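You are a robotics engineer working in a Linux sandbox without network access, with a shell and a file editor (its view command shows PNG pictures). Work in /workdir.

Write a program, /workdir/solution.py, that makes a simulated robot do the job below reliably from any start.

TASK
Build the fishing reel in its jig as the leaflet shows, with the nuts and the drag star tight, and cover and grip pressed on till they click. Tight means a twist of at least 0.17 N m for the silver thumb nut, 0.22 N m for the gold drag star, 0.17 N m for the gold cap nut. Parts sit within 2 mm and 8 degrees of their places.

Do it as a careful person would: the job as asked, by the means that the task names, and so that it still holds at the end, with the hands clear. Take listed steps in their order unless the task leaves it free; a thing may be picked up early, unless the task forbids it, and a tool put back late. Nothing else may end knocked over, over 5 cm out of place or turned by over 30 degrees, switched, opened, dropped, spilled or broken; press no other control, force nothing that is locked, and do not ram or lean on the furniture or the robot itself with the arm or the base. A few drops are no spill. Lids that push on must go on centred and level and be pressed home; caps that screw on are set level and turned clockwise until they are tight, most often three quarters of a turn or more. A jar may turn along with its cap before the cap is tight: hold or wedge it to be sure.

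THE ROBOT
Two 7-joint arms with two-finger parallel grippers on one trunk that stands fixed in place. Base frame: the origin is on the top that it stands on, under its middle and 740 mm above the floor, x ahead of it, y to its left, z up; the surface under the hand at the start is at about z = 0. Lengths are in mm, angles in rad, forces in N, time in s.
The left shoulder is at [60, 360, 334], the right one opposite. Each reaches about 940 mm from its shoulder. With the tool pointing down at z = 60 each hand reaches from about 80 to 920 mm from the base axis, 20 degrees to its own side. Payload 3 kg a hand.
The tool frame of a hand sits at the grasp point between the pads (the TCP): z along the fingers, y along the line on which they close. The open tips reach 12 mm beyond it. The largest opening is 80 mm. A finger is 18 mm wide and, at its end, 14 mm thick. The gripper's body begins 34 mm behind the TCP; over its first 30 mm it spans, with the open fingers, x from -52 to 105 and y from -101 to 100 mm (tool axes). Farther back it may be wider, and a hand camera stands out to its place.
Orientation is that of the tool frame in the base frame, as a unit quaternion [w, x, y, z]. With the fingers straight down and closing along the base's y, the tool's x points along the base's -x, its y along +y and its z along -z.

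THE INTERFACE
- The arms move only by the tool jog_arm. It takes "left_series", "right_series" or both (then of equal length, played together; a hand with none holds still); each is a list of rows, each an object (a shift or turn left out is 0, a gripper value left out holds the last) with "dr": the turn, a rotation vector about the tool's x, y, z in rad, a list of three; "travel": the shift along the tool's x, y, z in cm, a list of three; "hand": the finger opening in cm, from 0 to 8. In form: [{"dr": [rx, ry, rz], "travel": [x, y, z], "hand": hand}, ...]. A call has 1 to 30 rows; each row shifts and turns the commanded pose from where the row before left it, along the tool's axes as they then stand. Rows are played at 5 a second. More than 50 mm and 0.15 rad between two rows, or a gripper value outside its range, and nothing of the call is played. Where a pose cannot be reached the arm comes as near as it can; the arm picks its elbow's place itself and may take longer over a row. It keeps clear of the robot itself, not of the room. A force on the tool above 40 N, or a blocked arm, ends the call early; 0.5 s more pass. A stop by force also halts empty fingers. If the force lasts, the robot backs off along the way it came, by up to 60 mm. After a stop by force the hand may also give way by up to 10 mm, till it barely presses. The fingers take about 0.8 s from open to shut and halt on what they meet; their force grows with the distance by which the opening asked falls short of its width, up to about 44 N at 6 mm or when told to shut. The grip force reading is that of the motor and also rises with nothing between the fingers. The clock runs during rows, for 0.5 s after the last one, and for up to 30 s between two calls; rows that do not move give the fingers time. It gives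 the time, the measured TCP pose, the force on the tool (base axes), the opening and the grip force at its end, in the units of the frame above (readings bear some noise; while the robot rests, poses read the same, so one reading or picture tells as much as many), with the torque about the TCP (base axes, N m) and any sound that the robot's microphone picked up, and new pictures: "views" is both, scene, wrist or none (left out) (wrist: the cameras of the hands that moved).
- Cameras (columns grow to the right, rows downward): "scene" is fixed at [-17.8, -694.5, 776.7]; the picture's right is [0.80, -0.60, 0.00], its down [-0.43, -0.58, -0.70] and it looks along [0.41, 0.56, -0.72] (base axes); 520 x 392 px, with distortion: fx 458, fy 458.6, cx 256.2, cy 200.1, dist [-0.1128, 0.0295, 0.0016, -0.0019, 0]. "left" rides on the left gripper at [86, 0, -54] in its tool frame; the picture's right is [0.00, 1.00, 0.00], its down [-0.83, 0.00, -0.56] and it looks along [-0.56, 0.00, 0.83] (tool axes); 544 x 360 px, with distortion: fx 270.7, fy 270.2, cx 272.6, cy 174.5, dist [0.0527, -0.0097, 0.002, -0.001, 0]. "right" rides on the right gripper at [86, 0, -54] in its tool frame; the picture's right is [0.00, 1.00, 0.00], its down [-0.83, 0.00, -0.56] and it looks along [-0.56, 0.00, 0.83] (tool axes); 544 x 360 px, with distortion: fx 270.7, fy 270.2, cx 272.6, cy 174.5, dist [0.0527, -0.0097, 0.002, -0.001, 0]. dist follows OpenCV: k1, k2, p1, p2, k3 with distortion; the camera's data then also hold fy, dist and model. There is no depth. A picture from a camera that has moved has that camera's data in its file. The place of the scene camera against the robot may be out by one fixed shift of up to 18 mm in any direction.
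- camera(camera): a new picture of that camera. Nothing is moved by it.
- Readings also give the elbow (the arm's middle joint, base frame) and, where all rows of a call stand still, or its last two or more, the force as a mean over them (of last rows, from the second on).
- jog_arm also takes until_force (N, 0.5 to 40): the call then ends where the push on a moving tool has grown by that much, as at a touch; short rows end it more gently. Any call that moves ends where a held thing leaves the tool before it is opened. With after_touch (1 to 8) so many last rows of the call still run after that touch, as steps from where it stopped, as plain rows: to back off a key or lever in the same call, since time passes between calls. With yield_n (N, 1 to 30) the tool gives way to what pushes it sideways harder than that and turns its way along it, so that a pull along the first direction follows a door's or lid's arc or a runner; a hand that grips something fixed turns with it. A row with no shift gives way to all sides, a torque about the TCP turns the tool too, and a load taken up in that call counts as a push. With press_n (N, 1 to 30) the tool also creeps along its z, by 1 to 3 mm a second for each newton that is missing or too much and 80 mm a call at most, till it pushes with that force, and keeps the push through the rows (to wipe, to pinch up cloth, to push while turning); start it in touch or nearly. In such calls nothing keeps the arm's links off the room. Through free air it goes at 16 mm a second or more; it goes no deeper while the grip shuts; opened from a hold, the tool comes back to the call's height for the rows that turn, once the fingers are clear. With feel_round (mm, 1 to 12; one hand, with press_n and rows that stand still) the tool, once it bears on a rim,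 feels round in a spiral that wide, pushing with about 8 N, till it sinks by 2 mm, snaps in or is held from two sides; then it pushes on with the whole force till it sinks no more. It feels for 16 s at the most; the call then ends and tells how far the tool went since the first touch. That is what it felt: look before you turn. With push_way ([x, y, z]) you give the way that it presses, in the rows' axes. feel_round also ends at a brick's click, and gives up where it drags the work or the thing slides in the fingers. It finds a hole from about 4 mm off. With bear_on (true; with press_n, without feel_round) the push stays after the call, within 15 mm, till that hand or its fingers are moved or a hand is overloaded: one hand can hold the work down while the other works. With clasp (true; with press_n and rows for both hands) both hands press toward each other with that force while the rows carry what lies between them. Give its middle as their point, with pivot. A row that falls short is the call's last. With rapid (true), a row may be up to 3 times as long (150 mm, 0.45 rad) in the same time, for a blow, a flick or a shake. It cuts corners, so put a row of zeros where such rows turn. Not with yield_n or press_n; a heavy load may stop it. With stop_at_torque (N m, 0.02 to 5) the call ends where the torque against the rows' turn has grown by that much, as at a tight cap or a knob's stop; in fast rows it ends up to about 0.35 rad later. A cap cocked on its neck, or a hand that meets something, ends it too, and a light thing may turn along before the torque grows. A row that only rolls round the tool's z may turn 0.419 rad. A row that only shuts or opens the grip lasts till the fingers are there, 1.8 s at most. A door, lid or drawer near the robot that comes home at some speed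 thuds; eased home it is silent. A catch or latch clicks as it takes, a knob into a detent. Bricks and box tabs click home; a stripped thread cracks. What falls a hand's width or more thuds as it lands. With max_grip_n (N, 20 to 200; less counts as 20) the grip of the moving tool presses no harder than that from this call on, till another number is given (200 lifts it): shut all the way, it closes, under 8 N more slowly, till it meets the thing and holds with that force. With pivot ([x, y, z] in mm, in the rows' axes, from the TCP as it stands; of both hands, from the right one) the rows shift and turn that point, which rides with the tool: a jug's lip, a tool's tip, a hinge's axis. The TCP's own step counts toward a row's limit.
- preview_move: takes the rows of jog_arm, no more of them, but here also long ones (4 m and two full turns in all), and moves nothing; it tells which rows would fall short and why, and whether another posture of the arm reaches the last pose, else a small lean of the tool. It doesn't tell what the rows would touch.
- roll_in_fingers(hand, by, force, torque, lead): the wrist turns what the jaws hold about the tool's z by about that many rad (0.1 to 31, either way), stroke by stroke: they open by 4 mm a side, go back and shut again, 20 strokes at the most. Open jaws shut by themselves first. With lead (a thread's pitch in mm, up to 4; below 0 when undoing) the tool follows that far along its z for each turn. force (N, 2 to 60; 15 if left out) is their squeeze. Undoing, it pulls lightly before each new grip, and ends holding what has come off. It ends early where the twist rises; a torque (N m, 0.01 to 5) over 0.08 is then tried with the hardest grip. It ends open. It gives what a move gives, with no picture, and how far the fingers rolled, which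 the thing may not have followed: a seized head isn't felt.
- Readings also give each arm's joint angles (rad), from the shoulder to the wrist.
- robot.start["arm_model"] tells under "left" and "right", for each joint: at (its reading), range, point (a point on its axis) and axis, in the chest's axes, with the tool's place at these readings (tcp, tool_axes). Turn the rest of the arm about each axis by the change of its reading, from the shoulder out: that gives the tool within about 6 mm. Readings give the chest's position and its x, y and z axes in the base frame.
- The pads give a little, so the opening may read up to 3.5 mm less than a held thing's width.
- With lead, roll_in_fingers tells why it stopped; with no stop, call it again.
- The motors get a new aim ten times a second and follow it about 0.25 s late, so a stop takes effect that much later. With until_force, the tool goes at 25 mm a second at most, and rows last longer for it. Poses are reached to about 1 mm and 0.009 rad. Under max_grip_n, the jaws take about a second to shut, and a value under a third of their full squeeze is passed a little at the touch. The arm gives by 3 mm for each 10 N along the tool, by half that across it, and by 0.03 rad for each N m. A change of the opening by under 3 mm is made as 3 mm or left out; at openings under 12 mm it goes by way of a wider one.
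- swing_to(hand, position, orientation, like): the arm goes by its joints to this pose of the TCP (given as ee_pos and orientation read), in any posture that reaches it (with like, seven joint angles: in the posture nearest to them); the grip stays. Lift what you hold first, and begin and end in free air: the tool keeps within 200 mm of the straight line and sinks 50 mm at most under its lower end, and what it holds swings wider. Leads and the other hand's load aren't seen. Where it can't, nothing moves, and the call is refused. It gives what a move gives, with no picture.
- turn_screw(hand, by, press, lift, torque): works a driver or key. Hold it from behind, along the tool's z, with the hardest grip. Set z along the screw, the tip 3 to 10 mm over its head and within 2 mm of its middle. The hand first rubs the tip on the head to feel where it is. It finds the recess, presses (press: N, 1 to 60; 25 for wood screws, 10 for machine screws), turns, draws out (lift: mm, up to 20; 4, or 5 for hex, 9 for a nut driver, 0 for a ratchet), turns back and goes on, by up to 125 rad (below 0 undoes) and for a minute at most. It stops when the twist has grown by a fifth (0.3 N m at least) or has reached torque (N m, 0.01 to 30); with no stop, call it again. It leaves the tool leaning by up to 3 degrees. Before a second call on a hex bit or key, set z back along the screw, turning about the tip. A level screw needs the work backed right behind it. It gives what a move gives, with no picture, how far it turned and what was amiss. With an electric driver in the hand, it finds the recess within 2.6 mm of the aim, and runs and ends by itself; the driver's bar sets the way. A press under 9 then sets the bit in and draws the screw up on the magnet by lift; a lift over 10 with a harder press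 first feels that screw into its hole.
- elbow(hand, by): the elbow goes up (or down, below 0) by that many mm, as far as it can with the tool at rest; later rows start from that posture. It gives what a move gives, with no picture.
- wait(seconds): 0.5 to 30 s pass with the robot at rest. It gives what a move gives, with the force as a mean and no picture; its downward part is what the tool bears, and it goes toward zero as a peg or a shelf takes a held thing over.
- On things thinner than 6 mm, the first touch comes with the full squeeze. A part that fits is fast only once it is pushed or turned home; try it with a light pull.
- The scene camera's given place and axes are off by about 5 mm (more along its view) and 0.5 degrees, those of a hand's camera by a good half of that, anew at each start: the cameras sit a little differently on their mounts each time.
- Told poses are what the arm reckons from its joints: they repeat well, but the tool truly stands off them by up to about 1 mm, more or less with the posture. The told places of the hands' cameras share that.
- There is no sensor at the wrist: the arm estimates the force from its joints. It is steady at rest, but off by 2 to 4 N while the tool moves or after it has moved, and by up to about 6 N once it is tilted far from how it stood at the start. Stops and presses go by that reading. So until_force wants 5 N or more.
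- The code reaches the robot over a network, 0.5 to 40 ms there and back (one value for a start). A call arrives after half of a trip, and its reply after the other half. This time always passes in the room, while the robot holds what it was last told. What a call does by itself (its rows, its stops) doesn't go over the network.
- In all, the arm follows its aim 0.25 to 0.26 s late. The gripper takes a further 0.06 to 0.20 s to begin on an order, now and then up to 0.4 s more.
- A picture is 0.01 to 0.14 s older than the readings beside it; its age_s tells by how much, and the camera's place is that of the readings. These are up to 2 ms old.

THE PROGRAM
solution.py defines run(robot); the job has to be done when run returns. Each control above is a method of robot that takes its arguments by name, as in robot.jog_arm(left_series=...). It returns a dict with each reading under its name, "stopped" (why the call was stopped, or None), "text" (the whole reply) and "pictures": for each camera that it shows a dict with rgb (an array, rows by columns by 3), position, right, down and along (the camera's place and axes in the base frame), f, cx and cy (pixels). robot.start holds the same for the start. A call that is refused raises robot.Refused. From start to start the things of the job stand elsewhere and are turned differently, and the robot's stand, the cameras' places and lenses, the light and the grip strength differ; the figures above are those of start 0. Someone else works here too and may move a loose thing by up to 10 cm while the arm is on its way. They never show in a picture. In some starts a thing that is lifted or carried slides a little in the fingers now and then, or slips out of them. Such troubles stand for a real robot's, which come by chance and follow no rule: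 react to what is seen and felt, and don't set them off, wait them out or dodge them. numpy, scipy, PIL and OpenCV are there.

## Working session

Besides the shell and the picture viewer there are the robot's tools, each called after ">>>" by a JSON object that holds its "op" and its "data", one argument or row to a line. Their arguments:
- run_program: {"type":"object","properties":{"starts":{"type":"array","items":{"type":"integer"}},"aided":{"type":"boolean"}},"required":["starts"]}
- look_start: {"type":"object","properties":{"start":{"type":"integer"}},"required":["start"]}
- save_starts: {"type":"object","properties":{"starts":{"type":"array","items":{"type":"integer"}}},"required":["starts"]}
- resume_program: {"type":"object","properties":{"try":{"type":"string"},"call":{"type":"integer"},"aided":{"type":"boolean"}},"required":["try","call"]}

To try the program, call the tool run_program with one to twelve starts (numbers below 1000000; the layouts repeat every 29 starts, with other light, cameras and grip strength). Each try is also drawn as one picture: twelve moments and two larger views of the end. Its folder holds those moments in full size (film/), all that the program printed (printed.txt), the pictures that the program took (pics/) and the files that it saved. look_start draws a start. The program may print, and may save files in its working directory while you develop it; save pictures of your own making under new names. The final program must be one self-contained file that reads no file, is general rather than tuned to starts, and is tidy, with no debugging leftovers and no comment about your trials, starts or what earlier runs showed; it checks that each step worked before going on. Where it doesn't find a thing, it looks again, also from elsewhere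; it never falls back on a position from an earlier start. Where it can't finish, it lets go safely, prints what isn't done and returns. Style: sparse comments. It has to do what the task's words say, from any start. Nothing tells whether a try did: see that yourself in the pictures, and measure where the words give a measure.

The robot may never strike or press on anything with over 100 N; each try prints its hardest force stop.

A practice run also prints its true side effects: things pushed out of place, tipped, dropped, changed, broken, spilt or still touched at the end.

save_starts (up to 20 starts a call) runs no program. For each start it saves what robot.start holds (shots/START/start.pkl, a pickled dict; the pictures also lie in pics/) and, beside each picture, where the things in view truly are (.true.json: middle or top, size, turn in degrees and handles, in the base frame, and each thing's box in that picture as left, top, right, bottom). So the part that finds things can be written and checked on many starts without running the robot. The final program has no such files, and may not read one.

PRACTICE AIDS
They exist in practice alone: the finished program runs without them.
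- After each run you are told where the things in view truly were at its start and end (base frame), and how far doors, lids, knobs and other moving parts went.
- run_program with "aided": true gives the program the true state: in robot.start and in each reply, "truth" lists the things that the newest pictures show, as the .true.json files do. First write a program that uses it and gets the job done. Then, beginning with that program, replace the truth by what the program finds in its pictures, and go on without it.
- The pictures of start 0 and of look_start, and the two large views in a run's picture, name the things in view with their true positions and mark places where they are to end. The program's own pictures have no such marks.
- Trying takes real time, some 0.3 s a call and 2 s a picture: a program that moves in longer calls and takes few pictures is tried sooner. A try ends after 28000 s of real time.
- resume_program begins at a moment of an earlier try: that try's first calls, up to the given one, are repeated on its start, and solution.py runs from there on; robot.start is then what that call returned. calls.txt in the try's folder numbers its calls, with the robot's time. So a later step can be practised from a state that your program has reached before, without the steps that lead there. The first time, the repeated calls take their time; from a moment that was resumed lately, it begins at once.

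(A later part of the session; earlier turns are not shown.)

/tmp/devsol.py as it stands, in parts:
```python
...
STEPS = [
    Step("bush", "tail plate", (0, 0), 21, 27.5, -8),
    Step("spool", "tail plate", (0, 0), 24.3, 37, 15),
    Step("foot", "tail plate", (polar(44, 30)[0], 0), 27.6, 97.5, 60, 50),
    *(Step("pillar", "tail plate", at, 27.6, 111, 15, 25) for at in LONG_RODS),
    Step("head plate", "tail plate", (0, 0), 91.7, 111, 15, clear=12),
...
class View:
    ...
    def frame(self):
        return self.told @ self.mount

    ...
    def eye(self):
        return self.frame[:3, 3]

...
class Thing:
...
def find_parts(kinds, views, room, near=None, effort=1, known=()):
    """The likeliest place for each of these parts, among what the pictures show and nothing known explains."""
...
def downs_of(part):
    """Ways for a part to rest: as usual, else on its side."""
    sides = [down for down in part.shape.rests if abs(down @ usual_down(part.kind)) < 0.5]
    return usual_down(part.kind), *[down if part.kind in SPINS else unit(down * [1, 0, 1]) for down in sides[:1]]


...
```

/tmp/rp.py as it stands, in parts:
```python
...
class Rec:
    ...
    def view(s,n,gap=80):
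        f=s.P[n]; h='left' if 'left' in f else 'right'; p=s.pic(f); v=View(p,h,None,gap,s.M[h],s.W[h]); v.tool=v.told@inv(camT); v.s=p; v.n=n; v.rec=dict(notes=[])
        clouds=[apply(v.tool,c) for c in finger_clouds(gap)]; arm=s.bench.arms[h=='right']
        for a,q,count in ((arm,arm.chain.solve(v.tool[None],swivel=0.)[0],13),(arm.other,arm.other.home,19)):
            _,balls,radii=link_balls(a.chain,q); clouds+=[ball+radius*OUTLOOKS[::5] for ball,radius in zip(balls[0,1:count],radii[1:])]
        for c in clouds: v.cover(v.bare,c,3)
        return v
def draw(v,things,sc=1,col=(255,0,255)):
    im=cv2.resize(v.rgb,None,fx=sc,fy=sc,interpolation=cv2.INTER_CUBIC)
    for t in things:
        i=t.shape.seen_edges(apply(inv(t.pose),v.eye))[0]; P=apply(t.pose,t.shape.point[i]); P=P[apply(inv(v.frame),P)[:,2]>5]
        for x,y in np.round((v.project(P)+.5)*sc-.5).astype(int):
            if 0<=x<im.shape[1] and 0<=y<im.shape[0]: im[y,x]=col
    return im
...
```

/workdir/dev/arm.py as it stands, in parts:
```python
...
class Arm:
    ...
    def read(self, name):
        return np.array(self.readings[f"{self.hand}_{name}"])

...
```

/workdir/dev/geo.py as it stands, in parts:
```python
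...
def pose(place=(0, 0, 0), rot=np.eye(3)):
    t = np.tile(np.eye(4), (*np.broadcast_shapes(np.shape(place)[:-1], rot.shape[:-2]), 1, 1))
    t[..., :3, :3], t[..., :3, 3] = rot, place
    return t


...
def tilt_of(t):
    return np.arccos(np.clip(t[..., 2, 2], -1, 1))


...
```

```bash
cd /workdir; cat dev/plan.py dev/steps.py
```

```text
Plan = namedtuple("Plan", "cost arm width gap pick pick_joints goal place_joints drop hold")
RISES = np.array([0, 3, 6, 10, 14, 18, 23, 28, 34, 41, 50, 62, 76, 92, 110.0])
HOVER, STROKE = 45.0, deg(72)


@cache
def holds_of(kind, site, lean):
    """The site's frames, and the ways to set the leaning pads on it: cost, tool pose, and the frames that allow it."""
    frames = pose([*site.at, 0]) @ spin(deg(site.azimuths))
    offsets = lattice(np.arange(-9, 10, 3), [0], np.arange(site.low - 10, site.high + 13, 1.5)).reshape(-1, 3)
    tools = pose(offsets, turn(Y * deg(lean)) @ DOWN)
    line = into_tools(tools, np.arange(site.low + 0.25, site.high, 0.5)[:, None] * Z)
    touch = (np.abs(line[..., 0]) < 7.5) & (np.abs(line[..., 2] - 2) < 9.6)
    share = np.minimum(touch.sum(1) / 2 / min(site.high - site.low, 15), 1)
    middle = (line * touch[..., None]).sum(1) / np.maximum(touch.sum(1), 1)[:, None]
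    costs = site.cost + 3 * (1 - share) + 0.08 * np.abs(middle[:, 0]) + 0.04 * np.abs(middle[:, 2] - 2)
    holds = []
    for i in sorted(np.flatnonzero(share > 0.4), key=lambda i: costs[i]):
        fits = hand_distance(into_tools(frames @ tools[i], shape_of(kind).shell), site.width + 4).min(1) > 1.4
        holds += [(costs[i], tools[i], fits)] * bool(fits.any())
    return frames, holds


def downs_of(part):
    """Ways for a part to rest: as usual, else on its side."""
    sides = [down for down in part.shape.rests if abs(down @ usual_down(part.kind)) < 0.5]
    return usual_down(part.kind), *[down if part.kind in SPINS else unit(down * [1, 0, 1]) for down in sides[:1]]


def squeeze_cost(room, over):
    return np.where((room > 0.8) & (over > 0.3), 0.5 * np.maximum(0, 4 - room) ** 1.5 + np.maximum(0, 2 - over), np.inf)


class Planner:
    """Finds an arm and a hold with which a part can be both picked up and set down."""

    def __init__(self, arms, room):
        self.arms, self.room = arms, room

    def reach(self, arm, tools, rise, roll=0.0):
        """Postures for the tool poses from which the arm can rise and roll on, and their costs."""
        flat = tools.reshape(-1, 4, 4)
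        q, cost = np.zeros((len(flat), 7)), np.full(len(flat), np.inf)
        stretch = np.linalg.norm(flat[:, :3, 3] - arm.chain.point[0], axis=1)
        todo, risen = (flat[:, 2, 2] < -0.4) & (stretch < 900), shifted(flat, Z * rise)
        for swivels in [(0.0, 0.6, -0.6, 1.2, -1.2)] + [(swivel,) for swivel in (0.35, -0.35, 0.6, -0.6) if arm.daring]:
            q[todo], cost[todo] = arm.postures(flat[todo], swivels)
            todo &= np.isfinite(cost) | (len(swivels) == 1)
            for turning in range(1 + bool(roll)):
                ok = todo & np.isfinite(cost)
                if ok.any():
                    there, slack = arm.chain.rolled(q[ok], roll) if turning else arm.chain.solve(risen[ok], q[ok], rounds=16)
                    fine = (slack > 0.05 + 0.25 * turning) & (arm.link_room(there, arm.other.home) > 2)
                    cost[ok] += np.where(fine, 4 * np.maximum(0, 0.25 - slack), np.inf)
            todo &= np.isinf(cost)
        cost += np.maximum(0, stretch - 600) / 200
        return q.reshape(*tools.shape[:-2], 7), cost.reshape(tools.shape[:-2])

    def swept(self, tools, gap, points, rises):
        """The cost of each tool pose at each rise, for a hand that comes straight down to it."""
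        room, over = self.room.hand_room(shifted(tools[:, None], rises[:, None] * Z).reshape(-1, 4, 4), gap, points, 6.0)
        room = np.minimum.accumulate(room.reshape(len(tools), -1)[:, ::-1], 1)[:, ::-1]
        return squeeze_cost(room, over.reshape(room.shape))

    def pick_costs(self, tools, width, part, others):
        gaps = np.minimum(width + np.array([14, 7]), 80)
        costs = [self.swept(tools, gap, np.vstack([others, part.points]), np.array([0, 12, 27, HOVER]))[:, 0] for gap in gaps]
        shut = self.swept(tools, width, others, np.zeros(1))[:, 0]
        return np.min(costs, 0) + shut / 2, gaps[np.argmin(costs, 0)]

    def place_costs(self, tools, width, others, drop, roll, limit=np.inf):
        gap, costs = min(width + 6, 80), np.full((len(tools), len(RISES)), np.inf)
        ok = self.swept(tools, gap, others, RISES[RISES <= drop][-1:])[:, 0] < limit
        if ok.any():
            costs[ok] = self.swept(tools[ok], gap, others, RISES) + np.where(RISES <= drop, 0.06 * RISES, np.inf)
            for angle in np.linspace(0, roll, 4)[1:] if roll else ():
                costs[ok, 0] = np.maximum(costs[ok, 0], self.swept(tools[ok] @ spin(angle), gap, others, RISES[:1])[:, 0])
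        return costs.min(1), RISES[costs.argmin(1)]

    def plan(self, part, goals, lean=0, drop=0, rise=HOVER, roll=0.0, limit=np.inf, prices=0.0):
        """The best way to bring the part to one of the goals, or None."""
        uphill = np.arctan2(part.pose[2, 1], part.pose[2, 0]) * (part.kind not in SPINS)
        starts, best = part.pose @ spin(uphill) @ twins(part.kind), None
        others = self.room.points([part])
        ends = [others[cKDTree(places[:, :3, 3]).query(others)[0] < 260] for places in (starts, goals)]
        leans = [0] if roll else (-8, *range(-180, 180, 15))
        for price, site, slant in sorted((site.cost + abs(slant - lean) / 20, site, slant) for site in SITES[part.kind] for slant in leans):
            frames = pose([*site.at, 0]) @ spin(deg(site.azimuths))
            sides = [places[:, None] @ frames for places in (starts, goals)]
            middle = RANDOM.uniform([-5, 0, site.low], [5, 0, site.high + 5]) if self.arms[0].daring else Z * site.high
            rough = [side @ pose(middle, turn(Y * deg(slant)) @ DOWN) for side in sides]
            if price >= limit or not ((rough[0][..., 2, 2] < -0.4).any(0) & (rough[1][..., 2, 2] < -0.4).any(0)).any():
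                continue
            picks = np.array([self.reach(arm, rough[0], HOVER)[1] for arm in self.arms])
            if np.isinf(picks).all():
                continue
            later, places = map(np.array, zip(*(self.reach(arm, rough[1], rise, roll) for arm in self.arms)))
            places += np.reshape(prices, (-1, 1))
            for cost, hold, fits in holds_of(part.kind, site, slant)[1]:
                cost += price - site.cost
                if roll and hold[0, 3]:
                    continue
                up, down = costs = picks + np.where(fits, 0, np.inf), places.copy()
                gap, fall = np.zeros(up.shape[1:]), np.zeros(down.shape[1:])
                for k in np.argsort([np.isfinite(side).sum() for side in costs]):
                    least = (cost + costs[k] + costs[1 - k].min(1, keepdims=True)).min(0)
                    use = least < limit
                    costs[k][:, ~use], tools = np.inf, sides[k][use] @ hold
                    if use.any():
                        if k:
                            extra, fall[use] = self.place_costs(tools, site.width, ends[1], drop, roll, limit - least[use])
                        else:
                            extra, gap[use] = self.pick_costs(tools, site.width, part, ends[0])
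                        costs[k][:, use] += extra
                totals = cost + up.min(1) + down.min(1)
                a, f = np.unravel_index(totals.argmin(), totals.shape)
                if totals[a, f] < limit:
                    s, g = up[a, :, f].argmin(), down[a, :, f].argmin()
                    q, check = self.reach(self.arms[a], sides[0][s, f] @ hold, HOVER)
                    if check < picks[a, s, f] + 2:
                        best = Plan(totals[a, f], self.arms[a], site.width, gap[s, f], sides[0][s, f] @ hold, q,
                                    goals[g], later[a][g, f], fall[g, f], frames[f] @ hold)
                        limit = best.cost - 0.15
                    else:
                        picks[a, s, f] += 1
        return best

    def spots(self, part, down, count=3):
        """Level free places in good reach of both arms."""
        cells = lattice(np.arange(150, 520, 15), self.room.jig.pose[1, 3] + np.arange(-360, 361, 15), [0]).reshape(-1, 3)
        size = np.linalg.norm((part.shape.corners - part.shape.middle) @ align(down, -Z)[:2].T, axis=1).max() + 8
        cells[:, 2] = self.room.floor(cells, size)
        points = self.room.points([part])
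        free = cKDTree(points[points[:, 2] < 110, :2]).query(cells[:, :2])[0] - size
        reach = np.array([np.linalg.norm((cells - arm.chain.point[0])[:, :2], axis=1) for arm in self.arms])
        worth = np.minimum(free, 60) - 0.3 * np.maximum(0, 350 - reach.min(0)) - 0.05 * np.maximum(0, reach.max(0) - 550)
        worth -= 30 * (np.linalg.norm((cells - part.middle)[:, :2], axis=1) < 70) * (part.pose[2, :3] @ down < -0.99)
        worth[(cells[:, 2] != self.room.floor(cells, -size)) | (cells[:, 2] > 10) | (free < 10)] = -np.inf
        spots = []
        while len(spots) < count and np.isfinite(worth).any():
            spots.append(cells[worth.argmax()])
            worth[np.linalg.norm(cells - spots[-1], axis=1) < 90] = -np.inf
        return np.reshape(spots, (-1, 3))

    def rest_goals(self, part, down):
        """Poses in which to let the part go, and their prices: one that is turned far may fall the last of the way."""
        stance, shape, tips = pose(rot=align(down, -Z)), part.shape, [np.zeros(3)]
        corners = apply(stance, shape.corners - shape.centroid)
        feet = corners[corners[:, 2] < corners[:, 2].min() + 0.3]
        for way in (X, -X, Y, -Y)[:(2 + 2 * (part.kind in SPINS)) * int(abs(tilt_of(part.pose) - tilt_of(stance)) > 0.7)]:
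            tips.append(np.cross(Z, way) * min(0.55 * np.arctan2((feet @ way).max(), -feet[0, 2]), deg(25)))
        alike = np.eye(4)[None] if abs(down[2]) > 0.9 or part.kind in SPINS else twins(part.kind, 2)
        rots = (spin(deg(np.arange(0, 360, 30)))[:, None, None] @ pose(rot=turn(tips))[:, None] @ stance @ alike).reshape(-1, 4, 4)
        lift = rots[:, :3, :3] @ shape.middle * [-1, -1, 0] - from_tools(rots, shape.corners)[..., 2:].min(1) * Z
        goals = shifted(rots, self.spots(part, down)[:, None] + lift).reshape(-1, 4, 4)
        prices = 1.5 * (np.arange(len(goals) // len(alike)) % len(tips) > 0) + RANDOM.random(len(goals) // len(alike))
        if len(alike) > 1:
            righting = goals @ pose(shape.middle + 6 * X, turn(Y * deg(60)) @ DOWN)
            costs = np.array([self.reach(arm, righting, HOVER)[1] for arm in self.arms]).reshape(2, len(prices), len(alike))
            prices += np.minimum(costs.min(2), 5).sum(0) + np.minimum(costs.min((0, 2)), 10)
        return goals, np.repeat(prices, len(alike))

    def put_down(self, arm):
        """A free place for what the arm holds, and the posture for it."""
        part, others = arm.load, self.room.points()
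        for down in (*downs_of(part), max(part.shape.rests, key=lambda d: -(arm.tool @ arm.load_pose)[2, :3] @ d)):
            goals, prices = self.rest_goals(part, down)
            tools = goals @ inv(arm.load_pose)
            q, cost = self.reach(arm, tools, HOVER)
            ok = np.isfinite(cost)
            if ok.any():
                cost[ok] += self.place_costs(tools[ok], arm.gap, others, 3, 0)[0] + 0.1 * np.linalg.norm(q[ok] - arm.joints, axis=1)
                best = (cost + prices).argmin()
                if np.isfinite(cost[best]):
                    return goals[best], q[best]
        raise Cramped(f"there is no place to put the {part.kind} down")
# A line along which the pads may close on a part, and the directions from which they may do so.
Site = namedtuple("Site", "at width low high azimuths cost", defaults=((0,), 0.0))
AROUND, ACROSS, LENGTHWISE = tuple(range(0, 360, 20)), (0, 180), (70, 90, 110, 250, 270, 290)
SITES = {
    "bush": [Site((0, 0), 22, 6.7, 16)],
    "spool": [Site((0, 0), 6.2, 72, 91), Site((0, 0), 71, 65, 67, cost=3)],
    "pillar": [Site((0, 0), 13, 40, 64)],
    "foot": [Site((0, 0), 57, 40, 64, ACROSS), *(Site(at, 13, 44, 64, AROUND, 4) for at in TUBES)],
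    "head plate": [Site(SHAFT, 12, 25, 57, LENGTHWISE), Site(SHAFT, 12, 25, 57, AROUND, 3)],
    "nut": [Site((0, 0), 25, 4, 14)],
    "gear": [Site((0, 0), 34, 0, 10)],
    "pinion": [Site((0, 0), 13.6, 0, 12)],
    "black washer": [Site((0, 0), 30, 0, 2.5)],
    "steel washer": [Site((0, 0), 30, 0, 3)],
    "sleeve": [Site((0, 0), 18, 2, 17)],
    "cover": [Site((0, 0), 43, 5, 25, ACROSS), Site((0, 0), 43, 5, 25, (20, 160, 200, 340), 1),
              Site((7.5, 0), 57, 5, 25, LENGTHWISE, 4)],
    "star": [Site((7, 0), 52, 2, 10.7, ACROSS)],
    "crank": [*(Site((x, 0), 18, 0, 8, ACROSS, abs(x - 14) / 15) for x in (14, 0, 32)), Site(PIN, 5.6, 10, 29, AROUND, 9)],
    "cap": [Site((0, 0), 24.8, 0, 10.3)],
    "grip": [Site((0, 0), 26.8, 8, 28)],
}
SPINS = {"foot": 1, "head plate": 1, "cover": 1, "crank": 1, "star": 5}
REVERSIBLE = ("pillar", "foot", "gear", "pinion", "black washer", "steel washer")

# The leaflet's steps. Heights of the part's underside over the bench: where it ends, and where it meets its host's rim.
# It comes down from `clear` mm over that rim, with the hand leaning by about `lean`, and may fall the last `drop` mm.
Step = namedtuple("Step", "kind host at seat entry lean drop finish clear", defaults=(0, 0, None, 8))
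STEPS = [
    Step("bush", "tail plate", (0, 0), 21, 27.5, -8),
    Step("spool", "tail plate", (0, 0), 24.3, 37, 15),
    Step("foot", "tail plate", (polar(44, 30)[0], 0), 27.6, 97.5, 60, 50),
    *(Step("pillar", "tail plate", at, 27.6, 111, 15, 25) for at in LONG_RODS),
    Step("head plate", "tail plate", (0, 0), 91.7, 111, 15, clear=12),
    *(Step("nut", "frame", at, DECK, 110.5, finish="screw") for at in LONG_RODS),
    Step("pinion", "frame", (0, 0), DECK, 116, 30, 3),
    Step("gear", "frame", SHAFT, DECK, 150, 30, 20),
    Step("black washer", "frame", SHAFT, 111.7, 150, 30, 15),
    Step("steel washer", "frame", SHAFT, 114.2, 150, 30, 15),
    Step("black washer", "frame", SHAFT, 117, 150, 30, 15),
    Step("sleeve", "frame", SHAFT, 119.5, 150, 30, 10),
    Step("cover", "frame", SHAFT, DECK, 116, 15, finish="click"),
    Step("star", "frame", SHAFT, 137, 150, finish="screw"),
    Step("crank", "frame", SHAFT, 150.7, 157.7, 15, clear=15),
    Step("cap", "frame", SHAFT, 158.7, 167.4, finish="screw"),
    Step("grip", "crank", PIN, 158.7, 180.2, finish="click"),
]

# Pitch, and the squeeze at which the pads slip on the part at nearly twice the twist that it needs.
THREADS = {"nut": (1.0, 44), "star": (1.25, 32), "cap": (1.0, 44)}


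def usual_down(kind):
    return X if kind == "foot" else -Z


@cache
def twins(kind, spins=None):
    """The turns of a part's own frame that leave it looking the same."""
    turns = spin(np.linspace(0, TURN, spins or SPINS.get(kind, 36), endpoint=False))
    flip = pose(Z * shape_of(kind).high[2], turn(X * np.pi))
    return np.vstack([turns, flip @ turns]) if kind in REVERSIBLE else turns
```

```bash
cd /workdir; cat dev/bench.py dev/parts.py
```

```text
class Bench:
    """Keeps track of where things are."""

    def __init__(self, arms, room):
        self.arms, self.room, self.scout = arms, room, Scout(arms, room)
        self.missing = LARGE + SMALL

    def overview(self, shift):
        views = []
        for arm in self.arms:
            for x, y, headings in ((310, 230, [0, 20, -20]), (430, 300, [90, -90, 180])):
                tools = view_poses(np.array([x + shift, arm.side * (y + shift), 0.0]), [480, 430], [10, 0], headings)
                for tool, q in list(zip(*self.scout.stances(arm, tools, (0.0,))[:2]))[:1]:
                    views += self.scout.look_from(arm, tool, q)
        return views

    def find_fixtures(self, views):
        room, (x, y) = self.room, self.room.jig.pose[:2, 3]
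        for view in views:
            view.screen([room.jig, *room.trunk])
        room.boards = [find_fixture(kind, x + np.arange(-90, 220, 15), y + side * np.arange(180, 400, 15), (-10, 0, 10), views)
                       for kind, side in (("left board", 1), ("right board", -1))]
        room.leaflet = find_fixture("leaflet", x + np.arange(100, 330, 15), y + np.arange(-200, 200, 15), (-8, 0, 8), views,
                                    pose(rot=turn(X * np.pi / 2)))
        for view in views:
            view.screen([room.jig, room.leaflet, *room.trunk])
        room.mat = find_mat(views, room.jig.pose[:3, 3])

    def learn(self):
        room, views = self.room, []
        for arm in self.arms:
            arm.jog(shifted(arm.tool, Z * max(0, 400 - arm.tool[2, 3])))
        for arm in sorted(self.arms, key=lambda a: a.side * a.tool[1, 3]):
            arm.park()
        for shift in (0, -50, 50):
            views += self.overview(shift)
            room.jig = find_fixture("jig", range(150, 480, 12), range(-250, 350, 12), (0, 30, 60), views)
            if quality(room.jig, views)[0] > 0.45:
                break
        else:
            raise Trouble("the jig is not to be seen")
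        self.find_fixtures(views)
        for arm in self.arms:
            close = []
            for distance, slope in [(190, 35), (190, 35), (180, 10), (260, 45), (190, 35), (230, 25), (200, 45), (200, 20)]:
                close += self.scout.look_at(room.jig.pose[:3, 3] + 60 * Z, distance, close, slope, [arm], [room.jig])
                if len(close) >= 5 and calibrate(room.jig, close) > 0.3:
                    break
            else:
                raise Trouble("the jig does not look as it should")
        self.find_fixtures(views)
        room.built.append(Thing("tail plate", room.jig.pose))
        self.search()

    def claim(self, views):
        """Look for the missing parts in these pictures."""
        for effort in (1, 3, 3) if views else ():
            for kinds in [[kind] for kind in LARGE if kind in self.missing] + [[kind for kind in self.missing if kind in SMALL]]:
                for part in find_parts(kinds, views, self.room, effort=effort) if kinds else ():
                    self.keep(part, self.room.parts)
                    log("  found", part.kind, part.middle, np.degrees(tilt_of(part.pose)), part.score, off_truth(part))  #D

    def search(self, kind=None):
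        """Look all over the bench for a missing part, or for all of them; at last without trusting what was known."""
        for offset in (0, 40, 20):
            if kind in self.missing if kind else self.missing:
                log("  survey for", kind, self.missing)  #D
                views = self.scout.survey(offset=offset)
                for part in list(self.room.parts) if kind and offset == 20 else ():
                    self.lose(part)
                self.claim(views)
        if kind in self.missing:
            self.room.voids.clear()

    def search_deck(self, kind, seat):
        """Look for a missing part on top of the head plate, away from its seat."""
        top, views = np.array([*self.room.jig.pose[:2, 3], DECK + 8]), []
        for _ in range(4):
            views += self.scout.look_at(top, 200, views, 25, without=self.room.built)
        for part in find_parts([kind], views, self.room, top, 3) if views else ():
            log("  on deck", kind, part.middle, sharpness(part.shape, part.pose, views), quality(part, views))  #D
            if aloft(part.middle) and np.linalg.norm((part.pose - seat)[:2, 3]) > 8:
                self.keep(part, self.room.parts)

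    def look_round(self, place):
        views = []
        for _ in range(3):
            views += self.scout.look_at([*place[:2], 10], 300, views, 20)
        self.claim(views)

    def lose(self, part):
        self.room.remove(part)
        self.missing.append(part.kind)

    def keep(self, part, group):
        self.missing.remove(part.kind)
        group.append(part)

    def shown(self, thing, views):
        for view in views:
            view.screen(self.room.things([thing]), thing)
        return quality(thing, views)

    def review(self, views, target):
        """Follow any neighbour of the target that these pictures show to have been moved."""
        for part in [p for p in self.room.parts if p is not target and np.linalg.norm(p.middle - target.middle) < 130]:
            if self.shown(part, views)[1] > 0.7 and vanished(part, views):
                self.lose(part)
                for found in find_parts([part.kind], views, self.room):
                    log("  review", part.kind, part.middle, found.middle)  #D
                    if 10 < np.linalg.norm(found.middle - part.middle) < 120 and quality(found, views)[0] > 0.35:
                        self.keep(found, self.room.parts)
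                        raise Trouble(f"the {part.kind} was moved")
                self.keep(part, self.room.parts)

    def inspect(self, part):
        """Find the part afresh in close pictures, and return them; none if it is not there."""
        views = []
        for slope in (40, 15, 40)[:2 + (self.room.plain_floor(part, part) is None or tilt_of(part.pose) > 0.1)]:
            views += self.scout.look_at(part.middle, 150 + part.shape.radius, views, slope, without=[part])
        self.lose(part)
        for found in find_parts([part.kind], views, self.room, part.middle, known=[part.pose[None]]) if views else ():
            self.shown(found, views)
            found = right_way_round(settle(found, views, self.room), views, self.room)
            if sharpness(part.shape, found.pose, views) > 0.08:
                part.pose = found.pose
                self.keep(part, self.room.parts)
                self.review(views, part)
                return views
        for view in views: note(view, "gone", [part])  #D
        log("  gone", part.kind, part.middle, off_truth(part))  #D
        return []

    def stereo(self, arm, tool, q, target, without=()):
        """Two pictures of the target with the hand turned alike: one from aside, then one from the tool pose."""
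        shifts = lattice(range(-75, 76, 25), range(-75, 76, 25), [10, 40, 80, 120]).reshape(-1, 3)
        tools = shifted(tool, np.vstack([np.zeros(3), shifts]))
        joints, slack = arm.chain.solve(tools, q, rounds=20)
        ways = unit(from_tools(tools, CAMERA[None])[:, 0] - target)
        rim = target + np.vstack([14 * np.eye(3), -14 * np.eye(3)[:2]])
        screens = [t for t in self.room.things(without) if np.linalg.norm(t.middle - target) < 120 + t.shape.radius]
        worth = np.minimum(np.arccos(np.clip(ways @ ways[0], -1, 1)), 0.55) + 0.3 * ways[:, 2]
        worth += self.scout.sees(arm, joints, tools, rim, screens).mean(1) - np.linalg.norm(tools[:, :3, 3] - target, axis=1) / 600
        worth[(slack < 0.05) | (arm.free_room(joints, arm.other.home) < 18)] = -np.inf
        views = self.scout.look_from(arm, tools[worth.argmax()], joints[worth.argmax()]) if worth.max() > -np.inf else []
        arm.other.park()
        arm.travel(joints[0], tool)
        return views + [arm.look()]
def polar(r, angle):
    return r * np.cos(deg(angle)), r * np.sin(deg(angle))


LONG_RODS, SHORT_RODS = [polar(44, 110), polar(44, -110)], [polar(44, 30), polar(44, -30)]
SHAFT, PIN, TUBES = (-25.0, 0.0), (62.0, 0.0), [(0.0, 22.0), (0.0, -22.0)]
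JIG_PLAY = deg(3.3)
DECK = 101.7  # height of the fitted head plate's top
STAR_ARMS = [hull(circle(3.6, 9, 0), circle(4.3, 22.7, 0)) @ turn(Z * a)[:2, :2].T for a in deg(np.arange(0, 360, 72))]


def bore(top, at=(0.0, 0.0), radius=3.1, chamfer=1.5):
    return lathe(None, (radius + chamfer, 0), (radius, chamfer), (radius, top - chamfer), (radius + chamfer, top), at=at)


HEAD_PLATE = [rod(BLACK, 52, 0, 10), rod(GOLD, 52, 4, 6), rod(SILVER, 6, 10, 59, SHAFT),
              prism(SILVER, oblong(7.8, 5.8, *SHAFT), 59, 66), rod(SILVER, 2.8, 66, 75, SHAFT)]
TAIL_PLATE = [rod(BLACK, 51.8, 18, 27), rod(None, 7.8, 20, 27), *(rod(SILVER, 2.7, 27, 110, at) for at in LONG_RODS),
              *(rod(SILVER, 2.7, 27, 97.5, at) for at in SHORT_RODS)]
SOLIDS = {
    "bush": [lathe(GOLD, (7.3, 0), (7.3, 6.7), (11, 6.7), (11, 16)), lathe(None, (3.3, 0), (3.3, 14.3), (5, 16))],
    "spool": [lathe(SILVER, (3, 0), (3, 5.2), (35.5, 5.2), (35.5, 7.2), (28.7, 10.2), (28.7, 61.5), (35.5, 65), (35.5, 67)),
              rod(BRAID, 28.7, 10.2, 61.5), lathe(None, (28.3, 62.7), (34, 67)),
              lathe(SILVER, (7.2, 62.7), (7.2, 71.8), (3.1, 71.8), (3.1, 91.5))],
    "pillar": [rod(SILVER, 6.5, 0, 64), bore(64)],
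    "foot": [*(rod(SILVER, 6.5, 0, 64, at) for at in TUBES), prism(SILVER, oblong(5, 44, 3), 20, 44),
             prism(SILVER, oblong(12, 20, 11), 24, 40), prism(SILVER, oblong(3.5, 91.5, 17.7), 23, 41),
             *(bore(64, at) for at in TUBES)],
    "head plate": [*HEAD_PLATE, *(rod(None, 2.9, 0, 10, at) for at in LONG_RODS + SHORT_RODS + [(0, 0)])],
    "frame": [*HEAD_PLATE, *(rod(SILVER, 2.7, 10, 18.5, at) for at in LONG_RODS), rod(SILVER, 3.1, 10, 24),
              *(rod(None, 2.9, 6, 10, at) for at in SHORT_RODS)],
    "tail plate": TAIL_PLATE,
    "nut": [lathe(SILVER, (7, 0), (7, 4), (12.6, 4), (12.6, 14)), rod(None, 2.7, 0, 14)],
    "gear": [rod(GOLD, 16.7, 0, 10), bore(10, radius=6.2, chamfer=1)],
    "pinion": [rod(SILVER, 6.5, 0, 12), bore(12, radius=3.2, chamfer=1)],
    "black washer": [rod(BLACK, 15, 0, 2.5), rod(None, 6.1, 0, 2.5)],
    "steel washer": [rod(SILVER, 15, 0, 3), rod(None, 6.3, 0, 3)],
    "sleeve": [lathe(SILVER, (15, 0), (15, 2), (9, 2), (9, 17)), rod(None, 6, 0, 17)],
    "cover": [prism(BLACK, hull(circle(21.4), circle(11.2, 25)), 0, 25), prism(None, hull(circle(19), circle(9, 25)), 0, 22),
              rod(None, 9.4, 0, 25)],
    "star": [rod(GOLD, 10.4, 0, 11.7), *(prism(GOLD, arm, 2, 10.7) for arm in STAR_ARMS), rod(None, 5.8, 0, 12)],
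    "crank": [prism(SILVER, hull(circle(9, -15), circle(9, *PIN)), 0, 8), prism(None, oblong(8.3, 6.3), 0, 8),
              rod(SILVER, 2.8, 8, 29.5, PIN)],
    "cap": [lathe(GOLD, (12.4, 0), (12.4, 10.3), (9.2, 14)), rod(None, 3, 0, 10)],
    "grip": [lathe(BLACK, (7.5, 0), (7.5, 5), (11, 5), (13.4, 8), (13.4, 19.6), (12, 19.6), (12, 21.5), (13.4, 21.5),
                   (13.4, 28), (9.4, 32)), rod(None, 3.1, 0, 24)],
    "jig": [prism(WOOD, hull(*(circle(6, x, y) for x in (-66.5, 66.5) for y in (-66.5, 66.5))), 0, 18),
            *TAIL_PLATE, *(rod(SILVER, 6.1, 18, 24.3, polar(59, a)) for a in (45, 135, 225, 315))],
    "left board": [prism(WOOD, oblong(220, 320), 0, 10), prism(WOOD, oblong(8, 16, -61, 100), 10, 33),
                   rod(WOOD, 10, 10, 18, (-70, -125)), rod(WOOD, 11, 10, 24, (55, 110)),
                   *(rod(WOOD, 2.4, 10, 22, at) for at in ((-72, -60.5), (-72, -5.5), (-78, 78), (-78, 122)))],
    "right board": [prism(WOOD, oblong(220, 320), 0, 10), *(prism(WOOD, oblong(26, 8, 68, y), 10, 18) for y in (-100, -64)),
                    *(lathe(WOOD, (10, 10), (10, 18), (4.5, 18), (4.5, 22), at=(-5, y)) for y in (125, 55, -15)),
                    rod(WOOD, 2.5, 10, 15, (-75, 125))],
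    "post": [rod(BLACK, 51, 0, 75), prism(BLACK, oblong(112, 60, 20), 75, 108), prism(BLACK, oblong(90, 64, -55), 100, 250)],
    "pole": [prism(BLACK, oblong(170, 110, -115), 250, 950)],
    "arm base": [prism(OTHER, hull(circle(72), oblong(26, 192, -8), oblong(2, 136, -140)), 0, 27),
                 prism(OTHER, hull(circle(66), oblong(40, 160, -30), oblong(2, 130, -140)), 27, 80)],
    "leaflet": [prism(OTHER, np.array([[0.0, 0], [193, 0], [134, 265]]), -210, 210)],
}

SEATS = {"pillar": (0, [(-72, -60.5, 10), (-72, -5.5, 10)]), "steel washer": (1, [(-5, 55, 18)]),
         "black washer": (1, [(-5, 125, 18), (-5, -15, 18)])}
LARGE = ["spool", "head plate", "foot", "crank", "cover", "star"]
SMALL = ["bush", "gear", "cap", "pillar", "pillar", "nut", "nut", "pinion", "steel washer", "sleeve",
         "black washer", "black washer", "grip"]


@cache
def shape_of(kind):
    coarse = {"post": 3.0, "pole": 9.0, "arm base": 3.0, "leaflet": 4.0, "left board": 1.0, "right board": 1.0}
    return Shape(*SOLIDS[kind], cell=coarse.get(kind, 0.5), detail=500 if kind in ("jig", *coarse) else 90)
```

View /workdir/runs/045_start89/film.png

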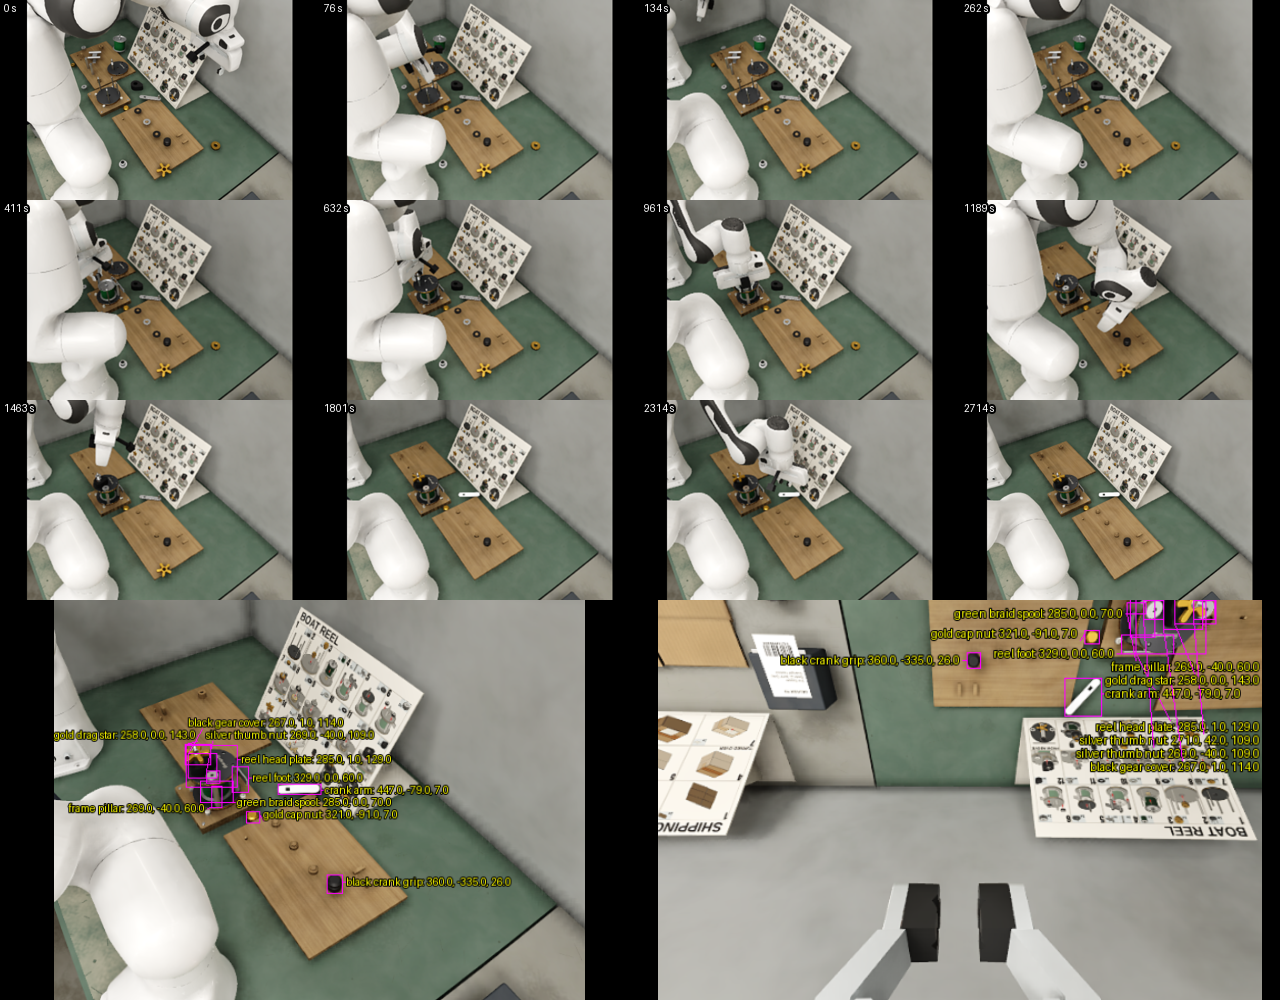

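View /workdir/runs/045_start98/film.png

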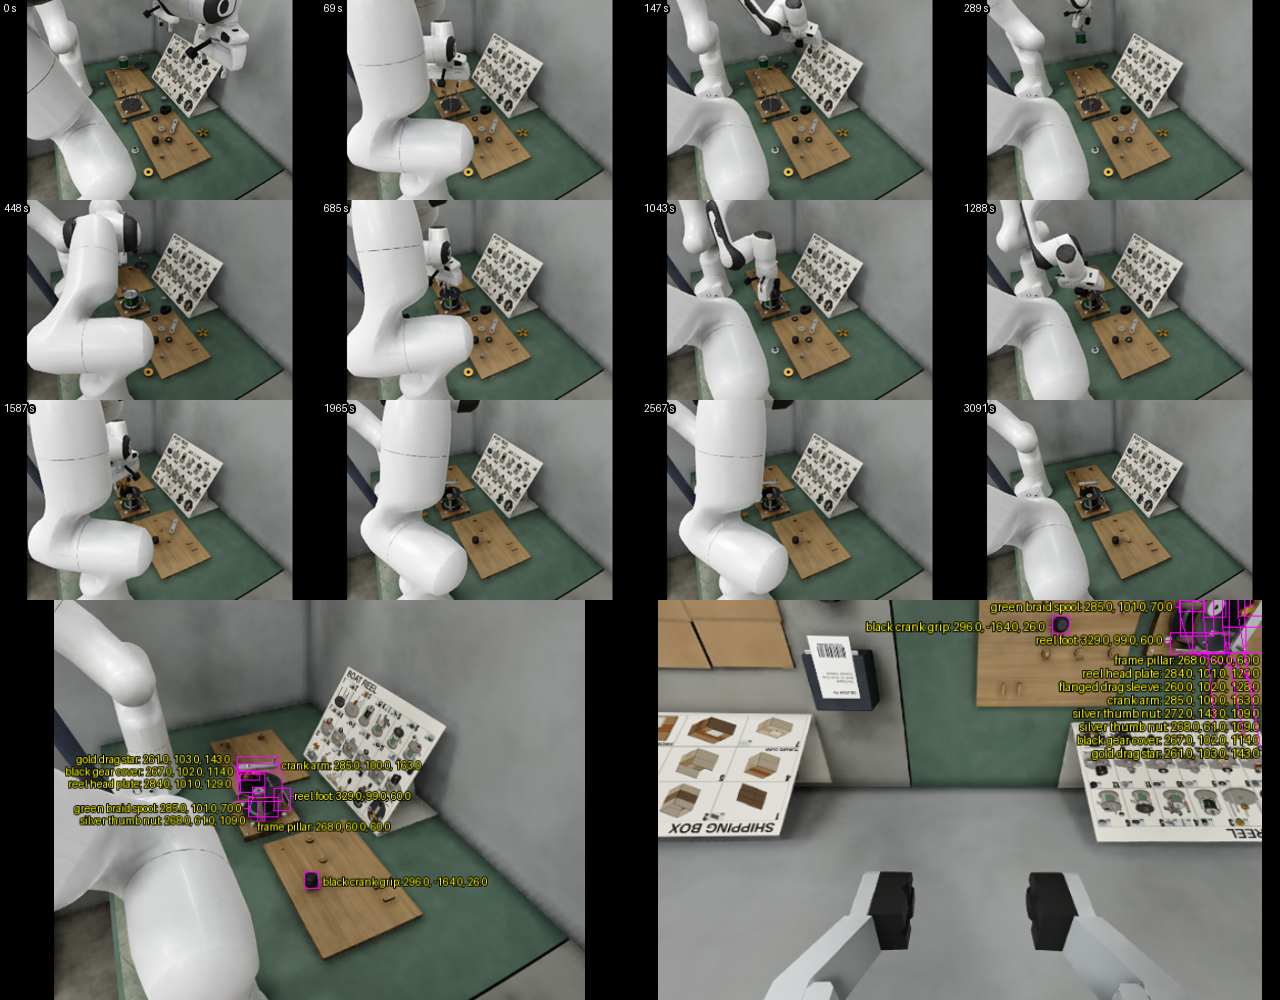

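```bash
cd /workdir; cat > /tmp/u1.py <<'EOF'
import sys
exec(open('/tmp/rp.py').read())
run,kind,near=sys.argv[1],sys.argv[2],np.array(eval(sys.argv[3]),float)
t=time.time()
R=Rec(run); room=R.room
due=[k for k,s in enumerate(STEPS) if s.kind==kind][0]
room.built+= [Thing('frame' if s.kind=='head plate' else s.kind, room.jig.pose@pose([*s.at,s.seat])) for s in STEPS[:due]]
V=[R.view(n) for n in R.C[-3:]]
print(run,'rec',time.time()-t,room.jig.pose[:3,3],[b.pose[:3,3] for b in room.boards],room.leaflet.pose[:3,3],flush=True)
if not near.any():
    A=sum(np.eye(3)-np.outer(v.frame[:3,2],v.frame[:3,2]) for v in V); 
    for v in V: print('aim', v.eye+v.frame[:3,2]*(7-v.eye[2])/v.frame[2,2])
    v=V[-1]; near=v.eye+v.frame[:3,2]*(7-v.eye[2])/v.frame[2,2]
F=find_parts([kind],V,room,near)
for p in F: print(p.kind,p.middle,np.degrees(tilt_of(p.pose)),p.pose)
cv2.imwrite(f'/tmp/{run}.png',np.hstack([draw(v,F) for v in V])[...,::-1])
pickle.dump([p.pose for p in F],open(f'/tmp/{run}_part.pkl','wb'))
print('rests',F[0].shape.rests, downs_of(F[0]), time.time()-t)
EOF
(timeout 100 python3 /tmp/u1.py 045_start89 crank "[447,-79,10]" > /tmp/a.log 2>&1 &) ; timeout 100 python3 /tmp/u1.py 045_start98 cap "[0,0,0]" > /tmp/b.log 2>&1; sleep 2; cat /tmp/a.log /tmp/b.log; grep -n -i "left the tool" runs/045_start98/calls.txt | cut -c1-200; tail -3 runs/045_start98/calls.txt | cut -c1-200
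```

```text
0.4663201938897835
0.40656493969699703
045_start89 rec 32.03156614303589 [284.68  -0.43   0.  ] [array([361.52, 248.21,   0.  ]), array([ 355.26, -266.38,    0.  ])] [493.75  -0.62   0.  ]
crank [ 451.2  -101.02   26.01] 39.763599833848154 [[  0.76   0.43  -0.49 440.69]
 [ -0.64   0.66  -0.41 -80.11]
 [  0.15   0.62   0.77  11.1 ]
 [  0.     0.     0.     1.  ]]
rests [[-0.25 -0.04  0.97]
 [-0.25 -0.02  0.97]
 [-0.25  0.02  0.97]
 [-0.25  0.04  0.97]
 [-0.25 -0.07  0.97]
 [-0.25  0.07  0.97]
 [-0.25 -0.12  0.96]
 [-0.25  0.12  0.96]
 [-0.25 -0.13  0.96]
 [-0.25  0.13  0.96]
 [-0.24 -0.17  0.96]
 [-0.24  0.17  0.96]
 [-0.24 -0.24  0.94]
 [-0.24  0.24  0.94]
 [-0.22 -0.32  0.92]
 [-0.22  0.32  0.92]
 [-0.   -1.   -0.  ]
 [ 0.    0.   -1.  ]
 [ 0.    1.    0.  ]] (array([-0., -0., -1.]), array([-0., -1., -0.])) 33.31318712234497
0.4871397564299993
0.40989061459353093
045_start98 rec 32.58819556236267 [284.93  99.94  -0.  ] [array([353.61, 364.5 ,   0.  ]), array([ 354.27, -166.16,   -0.  ])] [502.1  118.17   0.  ]
aim [140.08  97.33   7.  ]
aim [150.07  93.81   7.  ]
aim [147.52 101.79   7.  ]
cap [146.24  97.4    7.09] 179.99999914622634 [[  0.26   0.97  -0.   146.24]
 [  0.97  -0.26   0.    97.39]
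 [  0.    -0.    -1.    14.09]
 [  0.     0.     0.     1.  ]]
rests [[-1.   -0.   -0.  ]
 [-0.99 -0.13  0.  ]
 [-0.99  0.13  0.  ]
 [-0.97 -0.25 -0.  ]
 [-0.97  0.25 -0.  ]
 [-0.93 -0.38  0.  ]
 [-0.93  0.38  0.  ]
 [-0.87 -0.49  0.  ]
 [-0.87  0.49 -0.  ]
 [-0.8  -0.6   0.  ]
 [-0.8   0.6  -0.  ]
 [-0.72 -0.7   0.  ]
 [-0.72  0.7   0.  ]
 [-0.62 -0.78  0.  ]
 [-0.62  0.78 -0.  ]
 [-0.52 -0.86 -0.  ]
 [-0.52  0.86  0.  ]
 [-0.41 -0.91 -0.  ]
 [-0.41  0.91  0.  ]
 [-0.28 -0.96  0.  ]
 [-0.28  0.96 -0.  ]
 [-0.16 -0.99 -0.  ]
 [-0.16  0.99  0.  ]
 [-0.03 -1.   -0.  ]
 [-0.03  1.    0.  ]
 [ 0.    0.   -1.  ]
 [-0.    0.    1.  ]
 [ 0.1  -1.   -0.  ]
 [ 0.1   1.   -0.  ]
 [ 0.22 -0.97  0.  ]
 [ 0.22  0.97 -0.  ]
 [ 0.35 -0.94 -0.  ]
 [ 0.35  0.94 -0.  ]
 [ 0.46 -0.89  0.  ]
 [ 0.46  0.89  0.  ]
 [ 0.57 -0.82  0.  ]
 [ 0.57  0.82 -0.  ]
 [ 0.67 -0.74 -0.  ]
 [ 0.67  0.74  0.  ]
 [ 0.76 -0.65  0.  ]
 [ 0.76  0.65 -0.  ]
 [ 0.84 -0.55  0.  ]
 [ 0.84  0.55 -0.  ]
 [ 0.9  -0.43 -0.  ]
 [ 0.9   0.43 -0.  ]
 [ 0.95 -0.32  0.  ]
 [ 0.95  0.32 -0.  ]
 [ 0.98 -0.19 -0.  ]
 [ 0.98  0.19 -0.  ]
 [ 1.   -0.06  0.  ]
 [ 1.    0.06 -0.  ]] (array([-0., -0., -1.]), array([-1., -0., -0.])) 33.468583822250366
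1519 3086.3 s swing_to
1520 3088.8 s swing_to
1521 3090.8 s swing_to
```

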